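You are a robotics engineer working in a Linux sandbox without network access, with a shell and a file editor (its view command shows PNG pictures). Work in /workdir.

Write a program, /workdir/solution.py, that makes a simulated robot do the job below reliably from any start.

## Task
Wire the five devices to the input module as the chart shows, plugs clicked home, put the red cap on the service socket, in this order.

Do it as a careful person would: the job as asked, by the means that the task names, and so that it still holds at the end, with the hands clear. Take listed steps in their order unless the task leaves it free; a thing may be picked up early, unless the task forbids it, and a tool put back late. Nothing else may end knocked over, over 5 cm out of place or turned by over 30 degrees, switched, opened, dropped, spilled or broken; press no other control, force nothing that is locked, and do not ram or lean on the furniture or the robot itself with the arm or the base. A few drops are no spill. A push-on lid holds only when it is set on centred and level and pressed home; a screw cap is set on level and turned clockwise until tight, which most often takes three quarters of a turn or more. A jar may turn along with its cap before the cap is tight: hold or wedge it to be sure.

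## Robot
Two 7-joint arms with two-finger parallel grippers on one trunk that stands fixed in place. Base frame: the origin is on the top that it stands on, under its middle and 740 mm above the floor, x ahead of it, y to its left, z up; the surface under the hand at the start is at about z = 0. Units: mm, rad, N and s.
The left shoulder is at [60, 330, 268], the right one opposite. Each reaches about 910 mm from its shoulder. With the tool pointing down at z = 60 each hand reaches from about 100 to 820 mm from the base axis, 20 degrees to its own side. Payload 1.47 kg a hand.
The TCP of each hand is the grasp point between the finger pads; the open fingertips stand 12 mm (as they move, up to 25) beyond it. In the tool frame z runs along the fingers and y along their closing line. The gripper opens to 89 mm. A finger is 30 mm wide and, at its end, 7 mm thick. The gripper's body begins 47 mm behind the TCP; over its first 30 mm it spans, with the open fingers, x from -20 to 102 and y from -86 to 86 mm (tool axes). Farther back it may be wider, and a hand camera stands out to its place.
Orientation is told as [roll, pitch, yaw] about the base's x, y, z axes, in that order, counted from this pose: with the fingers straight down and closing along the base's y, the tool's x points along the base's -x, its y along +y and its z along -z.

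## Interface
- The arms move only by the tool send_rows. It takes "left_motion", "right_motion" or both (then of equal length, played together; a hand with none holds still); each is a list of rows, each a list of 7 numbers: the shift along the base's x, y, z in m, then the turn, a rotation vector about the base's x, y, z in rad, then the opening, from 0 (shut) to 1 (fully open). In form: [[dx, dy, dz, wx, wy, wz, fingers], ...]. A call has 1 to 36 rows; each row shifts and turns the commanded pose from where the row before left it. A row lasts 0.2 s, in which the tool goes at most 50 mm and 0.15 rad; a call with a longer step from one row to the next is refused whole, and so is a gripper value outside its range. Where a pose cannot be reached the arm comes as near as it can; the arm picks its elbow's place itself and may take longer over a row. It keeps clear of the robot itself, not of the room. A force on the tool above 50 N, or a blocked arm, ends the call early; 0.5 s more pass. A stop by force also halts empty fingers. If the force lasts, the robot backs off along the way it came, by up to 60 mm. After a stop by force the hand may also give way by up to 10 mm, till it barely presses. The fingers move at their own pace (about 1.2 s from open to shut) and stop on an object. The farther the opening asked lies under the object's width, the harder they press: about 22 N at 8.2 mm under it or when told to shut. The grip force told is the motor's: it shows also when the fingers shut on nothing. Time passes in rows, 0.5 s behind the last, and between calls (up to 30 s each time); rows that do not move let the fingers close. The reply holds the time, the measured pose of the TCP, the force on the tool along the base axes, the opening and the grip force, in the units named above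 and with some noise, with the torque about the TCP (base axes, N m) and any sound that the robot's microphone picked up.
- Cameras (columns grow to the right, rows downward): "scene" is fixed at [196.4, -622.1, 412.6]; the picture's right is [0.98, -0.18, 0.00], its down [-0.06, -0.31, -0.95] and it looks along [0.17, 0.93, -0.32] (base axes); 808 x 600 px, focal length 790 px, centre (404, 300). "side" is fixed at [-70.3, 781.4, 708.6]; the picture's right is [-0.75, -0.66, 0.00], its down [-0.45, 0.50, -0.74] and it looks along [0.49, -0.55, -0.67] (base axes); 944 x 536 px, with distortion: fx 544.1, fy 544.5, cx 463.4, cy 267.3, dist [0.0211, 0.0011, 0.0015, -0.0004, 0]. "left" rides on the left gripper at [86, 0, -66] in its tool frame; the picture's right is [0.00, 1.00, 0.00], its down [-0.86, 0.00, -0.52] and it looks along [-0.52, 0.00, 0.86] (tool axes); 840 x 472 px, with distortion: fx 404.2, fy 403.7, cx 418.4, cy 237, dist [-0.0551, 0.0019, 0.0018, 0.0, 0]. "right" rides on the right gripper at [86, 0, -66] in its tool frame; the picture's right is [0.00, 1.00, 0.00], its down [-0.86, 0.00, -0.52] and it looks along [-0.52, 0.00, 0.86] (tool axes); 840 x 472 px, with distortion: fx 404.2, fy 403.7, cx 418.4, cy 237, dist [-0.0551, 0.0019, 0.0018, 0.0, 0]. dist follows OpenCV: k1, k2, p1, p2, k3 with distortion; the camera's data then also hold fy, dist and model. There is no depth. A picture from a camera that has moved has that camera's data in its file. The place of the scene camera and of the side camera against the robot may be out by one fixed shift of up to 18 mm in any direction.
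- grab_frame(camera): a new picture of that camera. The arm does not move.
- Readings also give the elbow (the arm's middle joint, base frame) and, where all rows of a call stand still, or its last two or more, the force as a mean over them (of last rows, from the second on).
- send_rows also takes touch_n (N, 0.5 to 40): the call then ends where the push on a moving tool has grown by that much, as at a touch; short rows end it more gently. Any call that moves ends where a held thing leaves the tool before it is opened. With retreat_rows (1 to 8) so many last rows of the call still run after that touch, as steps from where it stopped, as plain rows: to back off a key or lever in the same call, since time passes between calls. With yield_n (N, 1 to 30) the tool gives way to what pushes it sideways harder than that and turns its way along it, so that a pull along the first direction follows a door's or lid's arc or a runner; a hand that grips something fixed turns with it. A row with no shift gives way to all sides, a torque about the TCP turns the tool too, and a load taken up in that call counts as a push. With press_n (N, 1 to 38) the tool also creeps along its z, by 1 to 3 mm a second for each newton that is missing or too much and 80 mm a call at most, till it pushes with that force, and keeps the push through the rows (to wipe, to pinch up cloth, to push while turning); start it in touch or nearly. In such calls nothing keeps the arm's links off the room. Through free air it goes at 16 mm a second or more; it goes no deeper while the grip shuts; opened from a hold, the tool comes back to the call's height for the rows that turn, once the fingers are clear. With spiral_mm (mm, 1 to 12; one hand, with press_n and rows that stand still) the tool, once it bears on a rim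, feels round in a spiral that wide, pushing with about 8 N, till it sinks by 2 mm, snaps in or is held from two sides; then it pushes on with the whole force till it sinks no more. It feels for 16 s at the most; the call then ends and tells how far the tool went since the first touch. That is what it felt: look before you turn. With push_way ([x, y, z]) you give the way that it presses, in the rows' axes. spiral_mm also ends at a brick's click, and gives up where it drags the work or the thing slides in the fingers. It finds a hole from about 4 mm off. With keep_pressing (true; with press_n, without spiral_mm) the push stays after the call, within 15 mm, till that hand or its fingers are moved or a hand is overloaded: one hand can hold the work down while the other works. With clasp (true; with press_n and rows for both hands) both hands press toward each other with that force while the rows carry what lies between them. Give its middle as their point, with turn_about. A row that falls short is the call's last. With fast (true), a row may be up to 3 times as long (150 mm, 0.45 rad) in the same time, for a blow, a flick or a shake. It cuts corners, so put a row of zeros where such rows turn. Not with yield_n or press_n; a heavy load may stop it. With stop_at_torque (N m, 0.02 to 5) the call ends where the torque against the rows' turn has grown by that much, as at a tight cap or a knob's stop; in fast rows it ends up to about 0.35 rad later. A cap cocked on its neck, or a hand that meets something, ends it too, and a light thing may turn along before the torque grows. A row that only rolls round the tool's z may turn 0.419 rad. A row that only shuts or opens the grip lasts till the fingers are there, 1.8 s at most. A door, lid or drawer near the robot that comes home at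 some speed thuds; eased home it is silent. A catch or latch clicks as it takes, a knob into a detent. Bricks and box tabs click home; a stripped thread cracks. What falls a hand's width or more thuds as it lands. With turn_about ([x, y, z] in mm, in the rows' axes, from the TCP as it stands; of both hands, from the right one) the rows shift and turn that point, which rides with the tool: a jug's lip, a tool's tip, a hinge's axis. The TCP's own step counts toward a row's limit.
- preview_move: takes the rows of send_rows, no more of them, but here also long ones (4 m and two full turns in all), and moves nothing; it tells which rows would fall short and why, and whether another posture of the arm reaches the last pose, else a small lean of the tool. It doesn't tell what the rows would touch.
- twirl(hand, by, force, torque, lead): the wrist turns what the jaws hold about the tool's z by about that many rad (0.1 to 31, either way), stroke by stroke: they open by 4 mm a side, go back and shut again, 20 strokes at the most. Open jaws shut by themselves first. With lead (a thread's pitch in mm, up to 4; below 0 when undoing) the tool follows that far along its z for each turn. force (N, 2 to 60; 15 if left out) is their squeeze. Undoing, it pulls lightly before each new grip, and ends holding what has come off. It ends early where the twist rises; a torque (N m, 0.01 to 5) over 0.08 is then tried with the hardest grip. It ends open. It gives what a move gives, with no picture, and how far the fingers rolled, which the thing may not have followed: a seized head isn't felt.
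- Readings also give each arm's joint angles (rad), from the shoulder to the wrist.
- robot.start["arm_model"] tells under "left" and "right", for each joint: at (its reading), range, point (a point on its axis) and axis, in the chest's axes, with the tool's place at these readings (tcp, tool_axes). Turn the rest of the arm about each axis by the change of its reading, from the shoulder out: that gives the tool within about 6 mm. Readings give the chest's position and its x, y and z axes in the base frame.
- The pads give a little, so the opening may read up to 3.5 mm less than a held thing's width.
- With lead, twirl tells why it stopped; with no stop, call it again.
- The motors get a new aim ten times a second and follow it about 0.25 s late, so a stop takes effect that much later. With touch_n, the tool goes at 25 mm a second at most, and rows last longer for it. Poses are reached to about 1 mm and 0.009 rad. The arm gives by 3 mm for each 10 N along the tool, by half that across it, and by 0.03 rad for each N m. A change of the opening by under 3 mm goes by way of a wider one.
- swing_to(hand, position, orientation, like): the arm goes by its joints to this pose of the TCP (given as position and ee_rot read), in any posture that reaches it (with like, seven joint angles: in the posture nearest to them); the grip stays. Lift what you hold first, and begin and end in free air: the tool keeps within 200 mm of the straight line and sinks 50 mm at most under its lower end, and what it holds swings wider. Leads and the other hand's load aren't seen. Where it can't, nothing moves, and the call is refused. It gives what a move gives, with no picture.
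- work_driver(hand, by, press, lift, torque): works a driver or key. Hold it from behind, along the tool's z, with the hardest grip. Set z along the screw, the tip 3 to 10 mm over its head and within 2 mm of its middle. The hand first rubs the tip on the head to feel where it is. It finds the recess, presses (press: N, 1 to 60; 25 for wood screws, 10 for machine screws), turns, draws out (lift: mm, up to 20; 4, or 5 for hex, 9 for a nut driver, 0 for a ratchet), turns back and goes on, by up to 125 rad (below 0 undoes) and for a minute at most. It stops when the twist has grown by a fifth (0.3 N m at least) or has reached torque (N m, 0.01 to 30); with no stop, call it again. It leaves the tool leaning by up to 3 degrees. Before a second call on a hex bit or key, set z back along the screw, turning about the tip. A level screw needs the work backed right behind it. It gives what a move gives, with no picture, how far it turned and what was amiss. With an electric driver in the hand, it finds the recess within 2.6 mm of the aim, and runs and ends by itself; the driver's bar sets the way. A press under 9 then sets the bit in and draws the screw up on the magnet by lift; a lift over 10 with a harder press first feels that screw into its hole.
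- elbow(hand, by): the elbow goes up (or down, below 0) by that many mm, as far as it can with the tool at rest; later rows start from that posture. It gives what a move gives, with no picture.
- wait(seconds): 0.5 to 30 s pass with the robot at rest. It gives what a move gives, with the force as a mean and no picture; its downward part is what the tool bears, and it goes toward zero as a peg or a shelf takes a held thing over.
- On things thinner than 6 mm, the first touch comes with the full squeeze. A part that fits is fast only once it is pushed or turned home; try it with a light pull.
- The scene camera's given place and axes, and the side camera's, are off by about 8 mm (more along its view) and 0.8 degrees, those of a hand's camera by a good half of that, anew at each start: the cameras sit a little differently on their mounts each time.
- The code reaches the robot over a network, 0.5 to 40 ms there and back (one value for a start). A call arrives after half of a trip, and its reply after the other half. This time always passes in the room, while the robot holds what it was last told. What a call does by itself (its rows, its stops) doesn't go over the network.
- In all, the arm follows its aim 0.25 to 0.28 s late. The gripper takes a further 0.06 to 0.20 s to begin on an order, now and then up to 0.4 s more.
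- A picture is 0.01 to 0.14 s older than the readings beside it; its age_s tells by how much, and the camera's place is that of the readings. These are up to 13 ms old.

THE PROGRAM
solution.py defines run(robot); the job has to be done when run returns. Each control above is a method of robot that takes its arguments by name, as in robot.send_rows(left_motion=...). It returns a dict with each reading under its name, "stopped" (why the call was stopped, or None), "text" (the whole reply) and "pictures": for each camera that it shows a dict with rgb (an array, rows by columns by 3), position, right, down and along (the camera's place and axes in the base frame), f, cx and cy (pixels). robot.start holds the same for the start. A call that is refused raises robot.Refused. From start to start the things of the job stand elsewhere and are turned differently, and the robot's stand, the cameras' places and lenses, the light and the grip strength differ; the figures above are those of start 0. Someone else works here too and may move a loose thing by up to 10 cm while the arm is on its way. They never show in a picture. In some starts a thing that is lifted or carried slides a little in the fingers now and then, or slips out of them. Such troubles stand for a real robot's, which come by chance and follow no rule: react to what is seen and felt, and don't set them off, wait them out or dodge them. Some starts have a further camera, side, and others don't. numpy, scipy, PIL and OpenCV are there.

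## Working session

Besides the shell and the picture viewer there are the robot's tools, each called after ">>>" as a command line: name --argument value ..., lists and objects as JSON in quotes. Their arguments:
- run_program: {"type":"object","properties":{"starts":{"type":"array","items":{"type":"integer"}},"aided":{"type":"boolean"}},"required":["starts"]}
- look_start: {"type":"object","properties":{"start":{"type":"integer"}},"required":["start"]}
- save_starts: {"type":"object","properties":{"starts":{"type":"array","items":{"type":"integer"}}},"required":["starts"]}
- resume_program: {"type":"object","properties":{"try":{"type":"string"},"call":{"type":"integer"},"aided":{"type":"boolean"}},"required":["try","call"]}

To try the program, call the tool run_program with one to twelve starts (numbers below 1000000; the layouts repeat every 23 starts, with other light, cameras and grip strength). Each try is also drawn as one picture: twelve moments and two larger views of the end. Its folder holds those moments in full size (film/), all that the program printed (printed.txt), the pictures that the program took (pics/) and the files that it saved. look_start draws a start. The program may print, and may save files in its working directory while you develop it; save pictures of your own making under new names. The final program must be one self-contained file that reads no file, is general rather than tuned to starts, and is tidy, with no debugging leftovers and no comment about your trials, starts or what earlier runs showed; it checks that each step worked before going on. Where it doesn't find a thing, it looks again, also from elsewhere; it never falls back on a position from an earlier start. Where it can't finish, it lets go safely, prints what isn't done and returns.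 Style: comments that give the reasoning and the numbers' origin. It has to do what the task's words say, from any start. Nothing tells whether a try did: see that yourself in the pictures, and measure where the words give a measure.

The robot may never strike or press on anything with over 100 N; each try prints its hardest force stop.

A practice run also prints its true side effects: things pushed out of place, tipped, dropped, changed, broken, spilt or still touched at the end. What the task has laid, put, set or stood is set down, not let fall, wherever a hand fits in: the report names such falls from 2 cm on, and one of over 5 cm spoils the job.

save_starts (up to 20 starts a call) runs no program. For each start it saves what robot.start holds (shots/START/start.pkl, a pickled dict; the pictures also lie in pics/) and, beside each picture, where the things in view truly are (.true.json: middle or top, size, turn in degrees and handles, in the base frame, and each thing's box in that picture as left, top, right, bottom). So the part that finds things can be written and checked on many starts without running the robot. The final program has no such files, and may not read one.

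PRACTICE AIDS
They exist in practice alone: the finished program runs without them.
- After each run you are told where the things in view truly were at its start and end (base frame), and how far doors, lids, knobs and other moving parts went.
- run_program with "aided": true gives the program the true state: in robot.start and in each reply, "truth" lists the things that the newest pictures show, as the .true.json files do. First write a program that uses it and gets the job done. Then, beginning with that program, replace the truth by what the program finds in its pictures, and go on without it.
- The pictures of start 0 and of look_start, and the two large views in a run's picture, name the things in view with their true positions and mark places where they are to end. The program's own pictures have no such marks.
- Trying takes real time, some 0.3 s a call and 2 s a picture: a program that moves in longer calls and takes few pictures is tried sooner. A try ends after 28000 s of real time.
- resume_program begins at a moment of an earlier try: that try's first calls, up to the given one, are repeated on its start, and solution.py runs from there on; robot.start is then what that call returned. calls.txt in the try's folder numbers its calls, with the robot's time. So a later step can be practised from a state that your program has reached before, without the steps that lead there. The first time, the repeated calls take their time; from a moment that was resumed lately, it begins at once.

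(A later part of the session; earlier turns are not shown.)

```bash
cd /workdir && ls && cat build.sh && wc -l src/*.py && cat src/50_hand.py && cat dev_tail.py
```

```text
__pycache__
aided.py
ba0.py
build.sh
cal006.pkl
chk.py
col.py
det.sh
dev_tail.py
e1.py
e2.py
e_cap.py
e_cap2.py
ed.py
exp1.py
exp2.py
exp3.py
exp4.py
exp5.py
exp6.py
held.pkl
kin.py
lib0.py
m2.py
mont.py
pics
pp.py
runs
shots
show.py
solution.py
src
src_011
src_017
src_018
start0
t_app.py
t_b.py
t_c2.py
t_c3.py
t_cal.py
t_cap.py
t_capall.py
t_clear.py
t_cov.py
t_dry.py
t_h.py
t_h2.py
t_held.py
t_held0.py
t_map.py
t_mem.py
t_plan.py
t_plug.py
t_plug2.py
t_prof.py
t_rec.py
t_st.py
t_trace.py
t_wr.py
v
#!/bin/sh
cd /workdir; cat src/*.py > solution.py
[ "$1" = final ] || cat dev_tail.py >> solution.py
python3 -m py_compile solution.py
  109 src/10_head.py
  235 src/20_view.py
  295 src/30_find.py
  124 src/40_plan.py
  239 src/50_hand.py
  271 src/60_grasp.py
  642 src/70_job.py
 1915 total
# ---------------------------------------------------------------- the hands

FULL_GAP = 88.7
TOOL_DOWN = np.diag([-1.0, 1.0, -1.0])  # the tool's axes where its orientation reads zero
TRAVEL_Z = 175.0  # before the station nothing but the arms is nearly this high

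# The last joint cannot pass the place where the hand heads the way of the forearm. So an arm has
# two postures, with the elbow outside or inside the hand, and changes between them by a swing.
# Each has: joint angles (the same for both arms), a resting place and the span of y that it serves
# well, both in the base frame with y counted toward the arm's own side.
POSTURES = {
    "inward": ((0.9, -0.99, -0.62, 2.31, -0.51, 1.7, -2.69), (330, 380, 330), (-130, 380)),
    "outward": ((-0.95, -0.66, 0.16, 2.31, 0.1, 1.48, 2.32), (280, 520, 330), (330, 620)),
}
# The elbow is folded as far as it goes when the wrist, 247 mm behind the TCP in the arm's model, is
# 215 mm from the shoulder. To come nearer still, the arm drops its elbow toward the table.
LEFT_SHOULDER, WRIST_BEHIND, LEAST_FOLD = np.array([60.0, 330, 268]), 247.0, 212.0


@dataclass
class Pose:
    """The TCP and the tool's axes, as columns."""
    tcp: np.ndarray
    axes: np.ndarray

    def moved(self, shift):
        return Pose(self.tcp + shift, self.axes)

    def at_height(self, z):
        return self.moved((z - self.tcp[2]) * UP)

    def to_tool(self, thing):
        return Plug((thing.centre - self.tcp) @ self.axes, thing.axis @ self.axes)

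    def from_tool(self, thing):
        return Plug(self.tcp + self.axes @ thing.centre, self.axes @ thing.axis)


def aim(x, y, z, tilt=0, heading=0, roll=0):
    """A pose with the camera behind the fingers; with a tilt these point ahead as well as down."""
    return Pose(np.array([x, y, z], float), turn(UP, heading) @ turn(AHEAD, roll) @ turn(LEFT, -tilt) @ TOOL_DOWN)


def heard(reply, sound):
    """How often the microphone picked up this sound during a call."""
    return sum(line.count(sound) for line in reply["text"].splitlines() if line.startswith("heard"))


class Hand:
    """One arm with its gripper and camera, addressed in the station's frame."""

    def __init__(self, robot, name):
        self.robot, self.name = robot, name
        self.side = 1 if name == "left" else -1
        self.reply = robot.start
        self.gap = FULL_GAP
        self.calibration = np.zeros(10)
        self.miss = np.zeros(3)  # by how much the last move missed its end
        self.pops = []  # where the hand was when a latch was heard to let go

    def call(self, control, **arguments):
        """Use a control of the robot, keep its readings and listen for latches."""
        self.reply = getattr(self.robot, control)(**arguments)
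        self.pops += [self.pose.tcp] * heard(self.reply, "pop")
        return self.reply

    def reading(self, what):
        return np.array(self.reply[f"{self.name}_{what}"], float)

    @property
    def to_base(self):
        return turn(UP, self.calibration[9])

    def from_base(self, pose):
        return Pose((pose.tcp - self.calibration[6:9]) @ self.to_base, self.to_base.T @ pose.axes)

    @property
    def pose(self):
        axes = Rotation.from_euler("xyz", self.reading("ee_rot")).as_matrix() @ TOOL_DOWN
        return self.from_base(Pose(self.reading("position"), axes))

    @property
    def force(self):
        return self.reading("wrist_force") @ self.to_base

    @property
    def posture(self):
        return "inward" if self.reading("joint angles")[6] < 0 else "outward"

    def holds(self, width):
        """Whether the shut fingers stand as they do on a thing of this width."""
        return width - 2 < self.reading("opening") < width + 2.5

    def between_pads(self, thing):
        """A thing that the fingers have just shut on, in the tool's frame; the pads have lined it up."""
        grip = self.pose.to_tool(thing)
        return Plug(grip.centre * (1, 0, 1), unit(grip.axis * (1, 0, 1)))

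    def own_side(self, y):
        """A y of the station as the distance from the robot's middle toward this arm's side."""
        return self.side * (y + self.calibration[7])

    def rows(self, way, step, swing):
        """Rows from the measured pose through the way's poses; so errors do not add up.

        Half of a miss is play in the joints, which the next move takes up by itself.
        """
        rows, here = [], self.pose.moved(-self.miss / 2)
        for there in way:
            shift = self.to_base @ (there.tcp - here.tcp)
            spin = self.to_base @ Rotation.from_matrix(there.axes @ here.axes.T).as_rotvec()
            count = int(max(np.linalg.norm(shift) / step, np.linalg.norm(spin) / swing)) + 1
            rows += [[*(shift / count / 1000).tolist(), *(spin / count).tolist(), self.gap / FULL_GAP]] * count
            here = there
        return rows

    def fold(self, *way):
        """The least distance of the wrist from its shoulder on the way through these poses."""
        wrists = np.array([pose.tcp - WRIST_BEHIND * pose.axes[:, 2] for pose in (*way, way[-1])])
        between = np.linspace(wrists[:-1], wrists[1:], 12) @ self.to_base.T + self.calibration[6:9]
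        return np.linalg.norm(between - LEFT_SHOULDER * (1, self.side, 1), axis=2).min()

    def reaches(self, *way):
        if self.fold(*way) < LEAST_FOLD:
            return False
        preview = self.robot.preview_move(**{f"{self.name}_motion": self.rows(way, 1000, 4)})
        return "fall short" not in preview["text"]

    def move(self, *way, gap=None, step=45, settle=2, **feel):
        """Go through these poses, then stand still for some rows. Only a touch may end it early.

        A long move misses its end by some 1.5 mm in each direction, a short one by half of that.
        """
        if way and self.fold(self.pose, *way) < min(LEAST_FOLD - 10, self.fold(self.pose) - 2):
            raise OutOfReach(f"the {self.name} hand would come too near its shoulder")
        if gap is not None:
            self.gap = gap
        rows = self.rows(way, step, 0.14) + [[0] * 6 + [self.gap / FULL_GAP]] * settle
        self.miss = np.zeros(3)
        for first in range(0, len(rows), 36):
            stopped = self.call("send_rows", **{f"{self.name}_motion": rows[first:first + 36]}, **feel)["stopped"]
            if stopped and feel and "passed its limit" not in stopped and "left the tool" not in stopped:
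                break
            if stopped:
                raise Trouble(stopped)
        if way:
            miss = self.pose.tcp - way[-1].tcp
            if "out of reach" in self.reply["text"] and np.linalg.norm(miss) > 4:
                raise OutOfReach(f"the {self.name} arm fell short")
            if settle and not stopped:
                self.miss = np.clip(miss, -4, 4)
        return self.reply

    def travel(self, goal, **options):
        """Go to a pose by way of the travelling height."""
        here = self.pose
        if np.linalg.norm(goal.tcp[:2] - here.tcp[:2]) < 40:
            return self.move(goal, **options)
        way = [pose.at_height(TRAVEL_Z) for pose in (here, goal) if pose.tcp[2] < TRAVEL_Z - 10]
        return self.move(*way, goal, **options)

    def resting_place(self, posture):
        x, y, z = POSTURES[posture][1]
        return aim(x, self.side * y, z)

    def swing(self, posture):
        self.miss = np.zeros(3)
        self.call("swing_to", hand=self.name, position=self.resting_place(posture).tcp.tolist(),
                  orientation=[0, 0, 0], like=list(POSTURES[posture][0]))

    def park(self):
        place = self.from_base(self.resting_place(self.posture))
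        if np.linalg.norm(self.pose.tcp - place.tcp) > 20:
            try:
                self.travel(place, settle=0)
            except OutOfReach:
                # A swing may stray by 200 mm and sink by 50, so it starts above the tallest device.
                with contextlib.suppress(OutOfReach):
                    self.move(self.pose.at_height(place.tcp[2]), settle=0)
                self.swing(self.posture)

    def take_posture(self, posture):
        """Park with this posture's very joint angles; the elbow drifts in use, up to the joints' ends."""
        self.park()
        if np.abs(self.reading("joint angles") - POSTURES[posture][0]).max() > 0.25:
            self.swing(posture)

    def look(self):
        picture = self.call("grab_frame", camera=self.name)["pictures"][self.name]
        return View(picture, float(self.reading("opening")), self.calibration)

    def look_down(self, x, ys, z=TRAVEL_Z, tilt=-18, gap=FULL_GAP):
        """Pictures of the bench from above these places, or from as near as the posture allows."""
        low, high = POSTURES[self.posture][2]
        own = self.own_side(np.array(ys, float))
        # Closer than 300 mm ahead of the base the wrist meets its own shoulder, and nearer than
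        # 75 mm to the faces the gripper's back would stand over the tallest device.
        x = np.clip(x, -130, -75)
        ys = np.array(ys) + self.side * (max(low - 70 - own.min(), 0) + min(high + 50 - own.max(), 0))
        views = []
        for y in sorted(ys, key=lambda y: abs(y - self.pose.tcp[1])):
            with contextlib.suppress(OutOfReach):
                self.travel(aim(x, y, z, tilt), gap=gap)
            views.append(self.look())
        return views

    def calibrate(self, station):
        """Find the sockets, given a rough place of the station, and fit the camera's mount to them.

        Turning and tilting the hand between the pictures tells the mount's errors from the station's.
        """
        self.calibration[6:10] = station
        middle = self.side * np.clip(self.own_side(self.side * 60), -30, 170) - station[1]
        for x, aside, z in ((-160, 0, 200), (-150, -110, 220), (-150, 110, 220), (-130, -220, 260)):
            self.travel(aim(x, middle + self.side * aside, z, 22), gap=0)
            view = self.look()
            row = match_socket_row(view)
            if row:
                break
        else:
            raise Trouble(f"the {self.name} camera does not find the sockets")
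        self.calibration[6:9] += self.to_base @ row[0]
        self.calibration[9] += row[1]
        view.place(self.calibration)
        sightings = [sight_sockets(view, 12)]
        self.calibration, error = adjust(self.calibration, sightings)
        middle = self.side * np.clip(self.own_side(self.side * 40), -30, 190) - self.calibration[7]
        for x, aside, z, *angles in ((-115, -60, 115, 30, 25, 0), (-115, 60, 115, 30, -25, 0),
                                     (-85, 25, 90, 22, 0, 0), (-80, -25, TRAVEL_Z, -10, 0, 12 * self.side)):
            pose = aim(x, middle + aside, z, *angles)
            if self.reaches(pose):
                with contextlib.suppress(OutOfReach):
                    self.move(pose)
                sightings.append(sight_sockets(self.look(), 12 if len(sightings) < 3 else 6))
                self.calibration, error = adjust(self.calibration, sightings)
        if sum(len(points) for _, points, _ in sightings) < 15 or error > 0.8:
            raise Trouble(f"the {self.name} camera could not be calibrated")




# ======== development only ========
import pickle, time, traceback
np.set_printoptions(precision=1, suppress=True, linewidth=200)
T0 = time.time(); SUM = []; LOG = []; CTX = ['start']; DET = open('detail.txt', 'w')
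def det(*a): print(*a, file=DET, flush=True)
def note(*a): SUM.append(' '.join(map(str, a)))
_print = print
def print(*a, **k):
    if not k:
        note(*a); det('PRINT', *a)
        if str(a[0]).startswith(('   push', '   held', '    ')): return
        a = (' '.join(map(str, a))[:900 if 'Traceback' in str(a[0]) or 'Error' in str(a[0]) else 110],)
    _print(*a, **k)
def _wrap(cls, name, after):
    f = getattr(cls, name)
    def g(self, *a, **k):
        try: r = f(self, *a, **k)
        except Exception as e:
            after(self, a, k, e); raise
        after(self, a, k, r); return r
    setattr(cls, name, g)
def _ctx(cls, name, show=lambda s, *a, **k: ''):
    f = getattr(cls, name)
    def g(self, *a, **k):
        CTX.append(name); t = show(self, *a, **k); det('>>', name, t)
        if t: SUM.append(t)
        try: return f(self, *a, **k)
        finally: CTX.pop()
    setattr(cls, name, g)
def _look(self):
    o = self.call('grab_frame', camera=self.name); c = o['pictures'][self.name]
    LOG.append(dict(hand=self.name, cam={**c, 'rgb': cv2.imencode('.png', c['rgb'])[1]}, opening=float(self.reading('opening')), cal=self.calibration.copy(),
                    tag=CTX[-1], truth=o.get('truth', []), p=self.pose.tcp, R=self.pose.axes))
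    det('   pic', len(LOG) - 1, CTX[-1])
    return View(c, float(self.reading('opening')), self.calibration)
Hand.look = _look
def _moved(s, a, k, r):
    ex = [l.replace('the force on the tool changed by as much as was asked', 'TOUCH').split('; the commanded')[0][:150] for l in s.reply['text'].split('\n') if not l.startswith(('left_', 'right_', 'clock', 'chest', 'left joints', 'right joints', 'stops so far', 'hardest press'))]
    det('  ', s.name[0], s.reply['clock'], s.pose.tcp, 'e', s.pose.tcp - a[-1].tcp if a else '', 'f', s.reading('wrist_force'), 'o', s.reading('opening'), {q: k[q] for q in k if q.endswith(('_n', '_mm'))} or '', ex or '')
    if any('heard' in l and 'snap' not in l or 'leant' in l for l in ex): note('   ', s.reply['clock'], CTX[-1], [l for l in ex if 'heard' in l or 'leant' in l])
    if s.reading('elbow')[2] < 330: note('    elbow low', s.reading('elbow'), CTX[-1], s.pose.tcp)
_wrap(Hand, 'move', _moved)
_wrap(Hand, 'reaches', lambda s, a, k, r: r is True or det('   unreachable', s.name, s.posture, a[1 % len(a)].tcp, a[-1].tcp))
_wrap(Hand, 'calibrate', lambda s, a, k, r: det('cal', s.name, s.calibration))
P = lambda p: f"({p.centre[0]:.0f},{p.centre[1]:.0f},{p.centre[2]:.0f} h{p.heading:.0f} p{p.pitch:.0f} s{p.score:.2f})"
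_wrap(Job, 'update', lambda s, a, k, r: det('   loose', {l[:3]: ' '.join(map(P, v)) for l, v in s.loose.items() if v}))
_wrap(Job, 'take_stock', lambda s, a, k, r: note('stock', sum(map(len, s.loose.values())), [(l[:3], round(p.centre[1]), {k[:3]: round(v) for k, v in p.covers.items()}) for l in s.loose for p in s.loose[l] if p.covers], s.cap and P(s.cap)))
_wrap(Job, 'choose_move', lambda s, a, k, r: det('   choice', r if isinstance(r, Exception) else (r[0], P(r[1]), r[2])))
for n in ('put_down', 'plug_in', 'recover', 'check_wiring', 'put_cap_on', 'scan_half', 'look_over', 'bring_arm'): _ctx(Job, n)
_ctx(Job, 'lay_down', lambda s, so, g, p: f'   lay {P(p)}'); _ctx(Hand, 'calibrate'); _ctx(Job, 'check_cap', lambda s, c: f'clicked {c}')
_wrap(Hand, 'take_posture', lambda s, a, k, r: det('   posture', s.name, a, s.reply['clock'], s.reading('joint angles').round(2).tolist()))
_wrap(Job, 'push_home', lambda s, a, k, r: r is True or print('   push', CTX[-1], 'no snap', s.hand.pose.tcp))
_wrap(Job, 'draw_out', lambda s, a, k, r: r is False or note('   DRAW worth', round(a[3], 1), '->', P(a[1]), r if r is not True else ''))
_ctx(Job, 'draw_out')
_ctx(Job, 'carry_out', lambda s, so, p, g, v: f"{s.hand.reply['clock']:.0f}s #{len(LOG)} {s.hand.name[0]}{s.hand.posture[0]} {LEAD_OF[so]} {so} {P(p)} {'STAGE' if g == STAGED else ''}{'HOOKED' * p.hooked} {' '.join(k[:3] + str(round(d)) for k, d in p.covers.items())}")
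_ctx(Job, 'pick', lambda s, l, p, g, v: '' if g.cost < 1.5 and g.pluggable else f"   cost {g.cost:.1f} gap {g.gap} {P(g.grip)}")
def _fn(name, after):
    f = globals()[name]
    def g(*a, **k):
        r = f(*a, **k); after(a, r); return r
    globals()[name] = g
def _held(a, r):
    d = r.at(NOSE) - a[2].at(NOSE); t = f"   held {P(r)} nose moved {d}"; det(t)
    if np.abs(d).max() > 2.5: print(t)
_fn('fit_held_plug', _held)
_fn('seating', lambda a, r: r is not None and det('   seating', a[2], r))
_fn('fit_cap', lambda a, r: det('   fit_cap', len(a[0]), r.centre, round(r.pitch), round(r.score, 2), 'moved', r.centre - a[1].centre))
_run = run
def run(robot):
    t = time.process_time()
    try: _run(robot)
    except Exception: print(traceback.format_exc()[-900:])
    finally:
        pickle.dump(LOG, open('log.pkl', 'wb')); open('sum.txt', 'w').write('\n'.join(SUM) + '\n'); print('cpu', round(time.process_time() - t), 'MB', __import__('resource').getrusage(0).ru_maxrss // 1024, 'min', round((time.time() - T0) / 60))
_ang = lambda p: f"t{np.degrees(np.arcsin(-p.axes[2, 0])):.0f} h{np.degrees(np.arctan2(-p.axes[1, 0], -p.axes[0, 0])):.0f}"
_ctx(Job, 'pick_cap', lambda s, p, v: f"{s.hand.reply['clock']:.0f}s #{len(LOG)} {s.hand.name[0]}{s.hand.posture[0]} cap {P(s.cap)} {_ang(p)} cost {s.cap_cost(p, v, 1.5):.1f}")
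_wrap(Job, 'move_cap', lambda s, a, k, r: s.cap and note('   cap left', P(s.cap), _ang(s.hand.pose)))
_ctx(Job, 'look_at_cap')
_ctx(Job, 'press_again', lambda s, so, p, v: f"{s.hand.reply['clock']:.0f}s #{len(LOG)} PRESS {so} {P(p)}"); _ctx(Job, 'slip_free')
```

```bash
cd /workdir && cat src/70_job.py
```

```text
# ---------------------------------------------------------------- the job

NOSE_LENGTH = NOSE - NUT_FRONT
PUSH_N = 20  # the latches take at 12 to 15 N


def backed_off(socket, gap):
    """The plug lined up with its socket, the nose this far before the face."""
    return Plug(seated(socket).at(-NOSE_LENGTH - gap), AHEAD)


def is_in_mouth(plug, socket):
    """Whether the plug's nose is in this socket, home or not."""
    return np.linalg.norm(plug.at(NOSE - NOSE_LENGTH / 2) - socket_point(socket)) < 12


class Job:
    def __init__(self, robot):
        self.hands = {name: Hand(robot, name) for name in ("left", "right")}
        self.hand = self.hands["left"]  # the one at work; the other is parked
        self.failures = (Trouble, robot.Refused)
        self.loose = {lead: [] for lead in CHART}  # plugs as last seen
        self.wired = set()
        self.setbacks = dict.fromkeys(SOCKET_Y, 0)
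        self.stagings = dict.fromkeys(SOCKET_Y, 0)
        self.misses = []  # poses in which a grasp came to nothing
        self.pressings = dict.fromkeys(SOCKET_Y, 0)
        self.cap = None
        self.cap_spots = []  # where it has been set down
        self.capped = False

    # ------------------------------------------------------------ arms

    def engage(self, name, posture, ys=()):
        """Put one arm to work in this posture. If it is to reach far across, the other gives way."""
        hand, other = self.hands[name], self.hands["right" if name == "left" else "left"]
        other.park()
        if any(hand.own_side(y) < -170 for y in ys) and other.posture == "inward":
            hand.park()
            other.take_posture("outward")
        hand.take_posture(posture)
        self.hand = hand

    def arm_choices(self, ys):
        """The (arm, posture) that may serve all these places, the likeliest first."""
        strains = {}
        for (name, hand), posture in itertools.product(self.hands.items(), POSTURES):
            low, high = POSTURES[posture][2]
            own = hand.own_side(np.array(ys))
            beyond = max(low - own.min(), own.max() - high, 0)
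            if beyond < 230:
                change = 10 * (hand is not self.hand) + 25 * (posture != hand.posture)
                strains[name, posture] = beyond + change + 0.05 * abs(own.mean() - (low + high) / 2)
        return sorted(strains, key=strains.get)

    def engage_able(self, ys, ways, setbacks=0):
        """Engage an arm that reaches all poses of one of these ways, if any does. Setbacks give others a turn."""
        choices = self.arm_choices(ys)
        for name, posture in choices[setbacks // 2:] + choices[:setbacks // 2]:
            if any(self.hands[name].fold(*way) >= LEAST_FOLD for way in ways):
                self.engage(name, posture, ys)
                if any(self.hand.reaches(*way) for way in ways):
                    return True
        return False

    def look_over(self, x, y):
        """A stereo pair from above this place, seen between the open fingers; its base runs across the cables."""
        return self.hand.look_down(x, (y - 35, y + 35), tilt=np.interp(x, (-70, -30), (-18, -10)))

    # ------------------------------------------------------------ what lies where

    def get_bearings(self):
        """Calibrate both hands and take stock, each on its own half of the bench."""
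        station = (430, 0, 0, 0)  # only where to start looking: about the middle of the arms' reach
        for hand in self.hands.values():
            hand.park()
        views = []
        for name in self.hands:
            self.engage(name, "inward")
            self.hand.calibrate(station)
            station = self.hand.calibration[6:10]
            views += self.scan_half()
        self.take_stock(views)

    def scan_half(self, shift=0):
        ys = (10, 130, 250) if self.hand.side > 0 else (-110, -230, -350)
        low, high = POSTURES[self.hand.posture][2]
        own = np.clip(self.hand.own_side(np.array(ys) + shift), low, high + 40)
        return self.hand.look_down(-130, self.hand.side * own - self.hand.calibration[7], 235 + abs(shift), -28, gap=0)

    def survey(self, shift=0):
        """Look over the whole bench again."""
        views = []
        for name in sorted(self.hands, key=lambda name: name != self.hand.name):
            self.engage(name, "inward")
            views += self.scan_half(shift)
        self.take_stock(views)

    def take_stock(self, views):
        self.loose = {lead: [] for lead in CHART}
        self.update(views)
        self.cap = find_cap(views)

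    def update(self, views, strict=False):
        """Bring up to date what these pictures show: which plugs are home, and where the others are."""
        for socket in sorted(self.wired):
            out = seating(views, LEAD_OF[socket], socket)
            # How far a plug stands out is seen to about 0.7 mm; one that seems nearly home gets one more press.
            if out is not None and out > (1.4 if strict and not self.pressings[socket] else 3):
                print(f"The plug in {socket} is not quite home.")
                self.wired.remove(socket)
        for lead, sockets in CHART.items():
            homes = [seated(socket) for socket in sockets if socket in self.wired]
            if len(homes) == 2:
                self.loose[lead] = []
                continue
            seen = [plug for plug in find_plugs(views, lead) if plug.score > 0.45 and plug.centre[0] < -8
                    and all(np.linalg.norm(plug.centre - home.centre) > 20 for home in homes)]
            for plug in seen[:2 - len(homes)]:
                plug.cable = trace_cable(views, lead, plug)
                plug.covers = find_covers(views, lead, plug)
                plug.hooked = is_hooked(plug, lead, views)
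            unseen = [plug for plug in self.loose[lead]
                      if sum(view.shows_well(plug.centre, 25) for view in views) < 2
                      and all(np.linalg.norm(plug.centre - other.centre) > 40 for other in seen)]
            self.loose[lead] = (seen + unseen)[:2 - len(homes)]

    def assignment(self):
        """The plug for each socket, such that no lead crosses itself; None if a plug is missing."""
        plugs = {socket: seated(socket) for socket in self.wired}
        for lead, sockets in CHART.items():
            free = sorted(set(sockets) - self.wired, key=SOCKET_Y.get)
            if len(self.loose[lead]) < len(free):
                return None
            plugs.update(zip(free, sorted(self.loose[lead], key=lambda plug: plug.at(-50)[1])))
        return plugs

    def choose_move(self, favourite=None):
        """(socket, plug, STAGED or WIRED) of the best next move."""
        for shift in (0, 40, -40, None):
            plugs = self.assignment()
            if plugs:
                break
            if shift is None:
                raise Trouble("a plug is nowhere to be seen")
            self.survey(shift)
        costs = plan_moves(plugs, self.wired)
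        for socket, goal in costs:
            costs[socket, goal] += (0.002 * abs(plugs[socket].centre[1] - self.hand.pose.tcp[1])
                                    + 2.5 * self.setbacks[socket] - 1.5 * (socket == favourite)
                                    + 6 * self.stagings[socket] * (goal == STAGED))
        socket, goal = min(costs, key=costs.get)
        return socket, plugs[socket], goal

    def courses(self):
        plugs = self.assignment()
        return {lead: lead_course(*(plugs[socket] for socket in pair)) for lead, pair in CHART.items()}

    def loose_things(self, but):
        """All loose plugs but one, and the cap."""
        things = [plug for plugs in self.loose.values() for plug in plugs] + [self.cap]
        return [thing for thing in things if thing is not None and thing is not but]

    def check_wiring(self):
        """Look at every socket from close by; plugs that are not home count as loose again."""
        before = set(self.wired)
        for y in sorted((245, 25, -280), key=lambda y: abs(y - self.hand.pose.tcp[1])):
            if any(abs(SOCKET_Y[socket] - y) < 130 for socket in self.wired):
                self.engage(*self.arm_choices((y,))[0])
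                self.update(self.hand.look_down(-90, (y - 45, y + 45), tilt=-5), strict=True)
        pops = [place for hand in self.hands.values() for place in hand.pops]
        for hand in self.hands.values():
            hand.pops.clear()
        if len(pops) > len(before - self.wired):
            # A plug can lose its latch without coming out: those near the sound are pressed again.
            for socket in sorted(self.wired):
                if any(abs(SOCKET_Y[socket] - place[1]) < 110 for place in pops):
                    self.wired.remove(socket)
                    self.loose[LEAD_OF[socket]].append(seated(socket))

    # ------------------------------------------------------------ taking and leaving things

    def take(self, pose, width, what):
        """Come down from above on a thing of this width and shut the fingers on it, and on nothing else."""
        hand = self.hand
        self.misses.append(pose)
        # The first move ends with the fingertips just over the thing; the short second one is truer,
        # and slow, as the tips may meet the table.
        for height, step in ((17, 8), (0, 2)):
            goal = pose.moved(height * UP)
            hand.move(goal.at_height(hand.pose.tcp[2]), goal, step=step, settle=0, touch_n=4)
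            if hand.pose.tcp[2] > goal.tcp[2] + 6:
                raise Trouble(f"something is in the fingers' way to {what}")
        hand.move(gap=0, settle=1)
        if not hand.holds(width):
            raise Trouble(f"the fingers missed {what}")
        self.misses.pop()

    def put_down(self, pose):
        """Lower the held thing till it, or the fingertips, all but touch the table, and let go."""
        pose = pose.moved((1 + max(-tip_height(pose), 0)) * UP)
        self.hand.move(pose.moved(14 * UP), step=20, settle=0)
        self.hand.move(pose, step=2.5, settle=0, touch_n=4)
        self.let_go()

    def let_go(self):
        hand = self.hand
        hand.move(gap=float(hand.reading("opening")) + 10, settle=1)
        out = hand.pose.moved(-35 * hand.pose.axes[:, 2])
        hand.move(out, out.moved(30 * UP - 10 * AHEAD), step=25, settle=0)

    def push_home(self, way, width):
        """Push along the way, feeling round in a spiral if stopped at the mouth. True if it clicks."""
        if not self.hand.holds(width):
            raise Trouble("what the fingers held has slipped")
        try:
            self.hand.move(press_n=PUSH_N, spiral_mm=5, push_way=(self.hand.to_base @ way).tolist())
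        except Trouble:
            # The jolt at the end of the way may trip the force stop although all is well.
            if not heard(self.hand.reply, "snap"):
                raise
        return heard(self.hand.reply, "snap") > 0

    def recover(self):
        """After a setback: set down what is held, before the sockets, and get clear."""
        hand = self.hand
        here = hand.pose
        if hand.gap == 0 and hand.reading("opening") > 2:
            if here.tcp[2] > 45:
                back = here.moved(min(LANE_X - here.tcp[0], 0) * AHEAD)
                heading = np.degrees(np.arctan2(-here.axes[1, 0], -here.axes[0, 0]))
                level = aim(*back.tcp, 10 * (hand.reading("opening") < NUT_R + CAP_R), heading)
                hand.move(back, level, step=20, settle=0)
                self.put_down(level.at_height(0))
            else:
                self.let_go()
        elif here.tcp[2] < TRAVEL_Z - 10:
            hand.move(here.moved(-10 * here.axes[:, 2]), here.at_height(TRAVEL_Z), step=25, settle=0)

    # ------------------------------------------------------------ moving one plug

    def free_place(self, socket, plug, y):
        """A spot near the lane, at about this y, where the plug can be laid down and taken up again."""
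        others = [(course, [end in self.wired for end in CHART[lead]])
                  for lead, course in self.courses().items() if lead != LEAD_OF[socket]]
        things = beads(self.loose_things(plug))[0]

        def cost(place):
            # Let go, a plug swings round by up to 40 degrees and rolls, as its cable relaxes.
            swung = [Plug(place.centre, pointing(heading, 0)) for heading in (-35, 0, 35)]
            nearest = np.linalg.norm(place.at(ALONG_PLUG)[:, None] - things, axis=2).min(initial=100)
            return (sum(finger_cost(lying, *other) for lying in swung for other in others) / 3
                    + 8 * ramp(nearest, 45, 15) + 0.03 * np.linalg.norm(place.centre[:2] - (LANE_X, y)))

        return min((Plug(np.array([x, y + aside, NUT_R]), AHEAD) for x in (-80, -105, -130)
                    for aside in range(-60, 61, 15)), key=cost)

    def destinations(self, socket, plug, goal):
        """Where the plug might be taken, the wanted place first, then ever humbler ones."""
        if goal == WIRED:
            yield seated(socket)
        for share in (1, 0.5, 0):
            place = self.free_place(socket, plug, plug.centre[1] + share * (SOCKET_Y[socket] - plug.centre[1]))
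            yield place
        yield Plug(place.centre, pointing(plug.heading - np.clip(plug.heading, -70, 70), 0))

    def ranked(self, find_grasps, socket, plug, views):
        grasps = find_grasps(plug, LEAD_OF[socket], self.wired, self.loose_things(plug), views)
        for grasp in grasps:
            grasp.cost += 4 * sum(np.linalg.norm(grasp.pose.tcp - miss.tcp) < 10 for miss in self.misses)
        return sorted(grasps, key=lambda grasp: grasp.cost)

    def suitable(self, grasps, socket, place):
        """(grasp, poses to go through) of the best grasps that can serve this place, one for each tilt."""
        plugging, options = is_in_mouth(place, socket), []
        for grasp in grasps:
            # Laying the plug down first, with the best grasp, costs about 3.
            if grasp.cost > grasps[0].cost + (3 if plugging else 7):
                break
            if any(np.allclose(grasp.pose.axes, other.pose.axes) for other, _ in options):
                continue
            _, roll, room = plugging_pose(grasp.grip, socket, self.wired) if plugging else (None, 0, np.inf)
            if room > 3 and (grasp.pluggable or not plugging):
                clear, end = grasp.pose.moved(grasp.pull), place if plugging else laid_at(grasp.grip, place)
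                options.append((grasp, [grasp.pose.at_height(TRAVEL_Z), grasp.pose, clear,
                                        *carrying_way(grasp.grip, clear, end, roll)]))
        return options

    def bring_arm(self, socket, plug, goal):
        """Engage an arm that can make this move, or else one that can look at the plug."""
        grasps, setbacks = self.ranked(plug_grasps, socket, plug, []), self.setbacks[socket]
        if self.needs_only_a_press(socket, plug):
            ways = [[grasp.pose.at_height(TRAVEL_Z), grasp.pose] for grasp in grasps if grasp.pluggable]
< truncated lines 294-347 >
...n self.ranked(cable_grasps, socket, plug, views):
            if grasp.cost > worth:
                break
            if hand.reaches(grasp.pose.at_height(TRAVEL_Z), grasp.pose, grasp.pose.moved(grasp.pull)):
                hand.travel(grasp.pose.moved(HOVER * UP), gap=grasp.gap)
                self.take(grasp.pose, 2 * CABLE_R, f"the {lead} cable")
                self.stagings[socket] += 1
                # A pull of 5 N means that the plug is caught or the cable taut, and pops nothing yet.
                start = hand.pose
                with contextlib.suppress(OutOfReach):
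                    hand.move(start.moved(grasp.pull / 5 + 10 * UP), start.moved(grasp.pull + 10 * UP),
                              step=8, settle=0, touch_n=5)
                plug.centre = plug.centre + (hand.pose.tcp - start.tcp) * (1, 1, 0)
                plug.cable, plug.covers, plug.hooked = None, {}, False
                self.put_down(hand.pose.at_height(start.tcp[2]))
                self.slip_free()
                return True
        return False

    def slip_free(self):
        """A cable that the fingers have pushed aside may cling to them: give way to it till it drops off."""
        hand = self.hand
        for _ in range(4):
            hand.move()
            pull = hand.force * (1, 1, 0)
            eased = hand.pose.moved(20 * unit(pull + 1e-6))
            if np.linalg.norm(pull) < 2 or housing_room(eased, hand.gap) < 10:
                return
            hand.move(eased, step=10, settle=0)

    def carry_out(self, socket, plug, goal, views):
        hand, lead = self.hand, LEAD_OF[socket]
        grasps = self.ranked(plug_grasps, socket, plug, views)
        for place in self.destinations(socket, plug, goal):
            grasp = next((grasp for grasp, way in self.suitable(grasps, socket, place) if hand.reaches(*way)), None)
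            if grasp:
                break
        path, courses = carry_path(plug, place), self.courses()
        # A lead over the plug's body would be taken along; one just behind it twists if the plug passes over it.
        tangles = any(run < 0 or run < NEAR_COVER and len(crossings(path, courses[other]))
                      for other, run in plug.covers.items())
        if self.draw_out(socket, plug, views, (grasp or grasps[0]).cost + 7 * tangles if grasps else 30):
            return
        if not grasp:
            raise Trouble(f"no way to take the plug for {socket}")
        refuge = self.free_place(socket, plug, SOCKET_Y[socket])
        grip = self.pick(lead, plug, grasp, views)
        self.loose[lead] = [other for other in self.loose[lead] if other is not plug]
        try:
            if grasp.pull.any():
                hand.move(hand.pose.moved(grasp.pull), step=10, settle=0)
            if not is_in_mouth(place, socket):
                return self.lay_down(socket, grip, place)
            if self.plug_in(socket, grip):
                return self.leave_home(socket)
            self.lay_down(socket, grip, refuge)
        except self.failures:
            self.loose[lead].append(Plug(np.array([LANE_X, hand.pose.tcp[1], NUT_R]), AHEAD))
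            raise
        raise Trouble(f"the plug does not go into {socket}")

    def leave_home(self, socket):
        self.let_go()
        self.wired.add(socket)

    def lay_down(self, socket, grip, place):
        *way, end = carrying_way(grip, self.hand.pose, laid_at(grip, place))
        self.hand.move(*way, step=25, settle=0)
        self.put_down(end)
        self.loose[LEAD_OF[socket]].append(place)
        self.stagings[socket] += 1

    def pick(self, lead, plug, grasp, views):
        """Take hold of the plug after a last look, as it may have been moved; return it in the tool's frame."""
        hand = self.hand
        hand.travel(grasp.pose.moved(HOVER * UP), gap=grasp.gap)
        view = hand.look()
        now = fit_plug([view, *views], lead, plug, (1, 1, 1, 2, 2))
        if view.shows(now.centre) and edge_match(view, lead, now.centre[None], now.axis[None], 1.5)[0] < 0.3:
            raise Trouble(f"the {lead} plug is no longer where it was")
        self.take(grasp.pose.moved((now.centre - plug.centre) * (1, 1, 0)), 2 * NUT_R, f"the {lead} plug")
        return hand.between_pads(now)

    def plug_in(self, socket, grip):
        """Carry the held plug to its socket and push it home. True if it has clicked."""
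        hand, lead = self.hand, LEAD_OF[socket]
        _, roll, _ = plugging_pose(grip, socket, self.wired)
        hand.move(*carrying_way(grip, hand.pose, backed_off(socket, 22), roll), step=25)
        for _ in range(2):
            # The plug may have slid or pitched between the pads, so it is measured before each push.
            held = fit_held_plug(hand.look(), lead, hand.pose.from_tool(grip))
            grip = hand.pose.to_tool(held)
            home, _, room = plugging_pose(grip, socket, self.wired)
            if held.score < 0.5 or room < 0 or abs(held.pitch) > 25:
                break
            # The mouth takes a nose that is a little high more readily than one that is low.
            hand.move(*(home.moved(0.7 * UP - (NOSE_LENGTH + gap) * AHEAD) for gap in (14, 5)), step=8)
            if hand.force[0] < -3:  # held back before it is there: a cable is caught
                break
            if self.push_home(AHEAD, 2 * NUT_R):
                return True
            hand.move(hand.pose.moved(-12 * AHEAD), home.moved(-(NOSE_LENGTH + 22) * AHEAD), step=8)
        return False

    # ------------------------------------------------------------ the cap

    def cap_is_in_the_way(self):
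        """Whether wired cables will come to hang over the cap."""
        return self.cap is not None and self.cap.centre[1] > SOCKET_Y["PORTE"] - 45

    def look_at_cap(self):
        """Find the cap anew from above where it was; return the pictures."""
        place = self.cap.centre
        views = self.look_over(*place[:2])
        self.cap = cap = find_cap(views)
        if cap is None or np.linalg.norm(cap.centre[:2] - place[:2]) > 60:
            raise Trouble("the cap is no longer where it was")
        if on_its_side(cap):  # its ends show only in a slant view
            views += self.hand.look_down(-130, [cap.centre[1] - 150 * cap.axis[1] * np.sign(cap.axis[0])], tilt=0)
            self.cap = tell_ends(views, cap)
        return views

    def cap_cost(self, pose, views, between):
        """The risk to other things of open fingers in this pose; so much for a cable between them."""
        if housing_room(pose, CAP_GAP) < 4 or meets_sign(pose):
            return np.inf
        plugs = self.loose_things(self.cap) + [seated(socket) for socket in self.wired]
        points = pose.tcp + gripper_points(CAP_GAP) @ pose.axes.T
        low = points[(points[:, 2] < 50) & (np.linalg.norm(points[:, :2] - self.cap.centre[:2], axis=1) > 25)]
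        in_tray = clutter(views, ["red"], low[None]).sum() if views and len(low) else 0
        repeats = sum(ramp(np.abs(pose.axes - miss.axes).max(), 0.7, 0) for miss in self.misses
                      if np.linalg.norm(pose.tcp - miss.tcp) < 15)
        awkward = 1 + pose.axes[0, 0] + np.linalg.norm(pose.axes[:2, 2])
        return (cable_cost(pose, CAP_GAP, views, None, self.wired, between) + min(3 * in_tray, 20)
                + 20 * ramp(plug_room(pose, CAP_GAP, plugs), 6, 0) + 4 * repeats + 2 * awkward)

    def cap_rests(self, views):
        """(cost, spot, tool axes) of the ways to set the cap down; near and untried spots cost least."""
        rests = []
        for spot, tilt in itertools.product(CAP_SPOTS, CAP_TILTS):
            pose = cap_grasp(Plug(spot, UP), tilt)
            if self.hands["right"].fold(pose) > LEAST_FOLD + 5:
                tried = sum(np.array_equal(spot, other) for other in self.cap_spots)
                cost = self.cap_cost(pose, views, 15) + 0.04 * (CAP_SPOTS[0, 1] - spot[1]) + 3 * tried
                rests.append((cost, spot, pose.axes))
        return rests

    def cap_ways(self, views, rests=None):
        """Poses from above the cap to one of these rests, or else home: one way for each grasp, the best first."""
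        options = []
        for pose in cap_grasps(self.cap):
            grip = pose.to_tool(self.cap)
            if rests:
                cost, spot, axes = best_rest(grip, rests)
                end = resting_cap(grip, spot, axes)
            elif grip.axis[2] < -0.99:  # only an upright hand puts an upright cap on
                cost, end = 0, holding_cap(grip, CAP_HOME)
            else:
                continue
            cost += self.cap_cost(pose, views, 1.5 if tip_height(pose) > 4 else 15)
            options.append((cost, [pose.at_height(TRAVEL_Z), pose, *cap_way(pose, end), end]))
        return [way for cost, way in sorted(options, key=lambda option: option[0]) if cost < np.inf]

    def move_cap(self, home=False):
        """Put the cap on if asked to and that can be done; else bring it, as upright as may be, to a better spot."""
        for shift in (0, 40, -40):
            if self.cap is None:
                self.survey(shift)
        if self.cap is None:
            raise Trouble("the cap is nowhere to be seen")
        y = self.cap.centre[1]
        if not (home and self.engage_able((y, CAP_HOME[1]), self.cap_ways([]))
                or self.engage_able((y, CAP_SPOTS[0, 1]), self.cap_ways([], self.cap_rests([])))):
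            self.engage(*self.arm_choices((y,))[0], (y,))
        hand, views = self.hand, self.look_at_cap()
        rests = self.cap_rests(views)
        way_home = home and next((way for way in self.cap_ways(views) if hand.reaches(*way)), None)
        way = way_home or next((way for way in self.cap_ways(views, rests) if hand.reaches(*way)), None)
        if not way:
            raise Trouble("the cap is out of reach")
        grip = self.pick_cap(way[1], views)
        self.cap = None
        if way_home and self.put_cap_on(grip):
            return
        _, spot, axes = best_rest(grip, rests)
        pose = resting_cap(grip, spot, axes)
        hand.move(*cap_way(hand.pose, pose), step=25, settle=0)
        self.put_down(pose)
        left = pose.from_tool(grip)
        self.cap = Plug(spot, UP if left.pitch > 50 else pointing(left.heading, 0))
        self.cap_spots.append(spot)
        if way_home:
            raise Trouble("the cap does not go on")

    def pick_cap(self, pose, views):
        """Take hold of the cap after a last look, as it may have been moved; return it in the tool's frame."""
        hand = self.hand
        hand.travel(pose.moved(HOVER * UP), gap=CAP_GAP)
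        view = hand.look()
        now = fit_cap([view, *views], self.cap)
        if cap_match(view, now.centre[None], now.axis[None], 1.5)[0] < 0.4:
            raise Trouble("the cap is no longer where it was")
        self.take(pose.moved((now.centre - self.cap.centre) * (1, 1, 0)), 2 * CAP_R, "the cap")
        return hand.between_pads(now)

    def put_cap_on(self, grip):
        """Carry the held cap to the service socket and push it home. False if it is still in the hand."""
        hand = self.hand
        hand.move(*cap_way(hand.pose, holding_cap(grip, CAP_HOME)), step=30)
        for _ in range(3):
            # Between the pads a thing slides downward rather than sideways.
            held = fit_cap([hand.look()], hand.pose.from_tool(grip), (0.02, 0, 0.004), hand.pose.axes[:, 1], lean=6)
            grip = hand.pose.to_tool(held)
            # If a plug has popped out on the way, the wiring comes first again.
            if held.score < 0.5 or held.pitch < 70 or hand.pops:
                break
            home = holding_cap(grip, CAP_HOME)
            hand.move(home.moved((SERVICE_LENGTH + 5) * UP), step=8)
            clicked = self.push_home(-UP, 2 * CAP_R)
            # The cap may also slide up between the pads before its latch takes.
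            if clicked or hand.pose.tcp[2] < home.tcp[2] + 2:
                self.let_go()
                self.check_cap(clicked)
                return True
            hand.move(hand.pose.moved(12 * UP), home.moved(25 * UP), step=8)
        return False

    def check_cap(self, clicked):
        """See that the cap is on; if it has not clicked, press it with the shut fingertips."""
        hand = self.hand
        hand.move(aim(-20, 0, 140, 20), gap=60)
        cap = fit_cap([hand.look()], Plug(CAP_HOME, UP), (0.1, 0, 0))
        if cap.score < 0.5 or np.linalg.norm(cap.centre - CAP_HOME) > 5:
            raise Trouble("the cap is not on the service socket")
        if not clicked:
            touching = aim(*CAP_HOME).moved((CAP_HEIGHT / 2 + fingertip_reach(0)) * UP)
            above = [pose.at_height(TRAVEL_Z) for pose in (hand.pose, touching)]
            hand.move(*above, touching.moved(8 * UP), gap=0, step=20)
            hand.move(press_n=PUSH_N, settle=12)
            hand.move(touching.at_height(TRAVEL_Z), step=20)
        self.capped = True

    # ------------------------------------------------------------ all of it

    def heard_pops(self):
        return any(hand.pops for hand in self.hands.values())

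    def is_wired(self):
        return len(self.wired) == len(SOCKET_Y)

    def advance(self):
        """Take the next step of the job: all plugs first, then the cap."""
        if self.heard_pops():
            self.check_wiring()
        elif not self.is_wired():
            self.move_a_plug()
            if self.is_wired():
                self.check_wiring()
        else:
            self.move_cap(home=True)

    def persist(self, step, done, setbacks):
        """Repeat a step until it is done or has gone wrong so many times."""
        for _ in range(60):
            if done() or setbacks == 0:
                break
            try:
                step()
            except self.failures as trouble:
                print(f"Setback: {trouble}.")
                setbacks -= 1
                for _ in range(3):
                    with contextlib.suppress(*self.failures):
                        self.recover()
                        break
        return done()

    def do(self):
        if not self.persist(self.get_bearings, lambda: any(self.loose.values()), 3):
            return
        self.persist(self.move_cap, lambda: not self.cap_is_in_the_way(), 3)
        self.persist(self.advance, lambda: self.capped and self.is_wired() and not self.heard_pops(), 20)

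    def finish(self):
        for hand in self.hands.values():
            with contextlib.suppress(*self.failures):
                hand.park()
        undone = [f"the {LEAD_OF[socket]} plug in {socket}" for socket in SOCKET_Y if socket not in self.wired]
        undone += ["the cap on the service socket"] * (not self.capped)
        print("Not done: " + ", ".join(undone) + "." if undone else "All ten plugs are home and the cap is on.")


def run(robot):
    job = Job(robot)
    job.do()
    job.finish()
```

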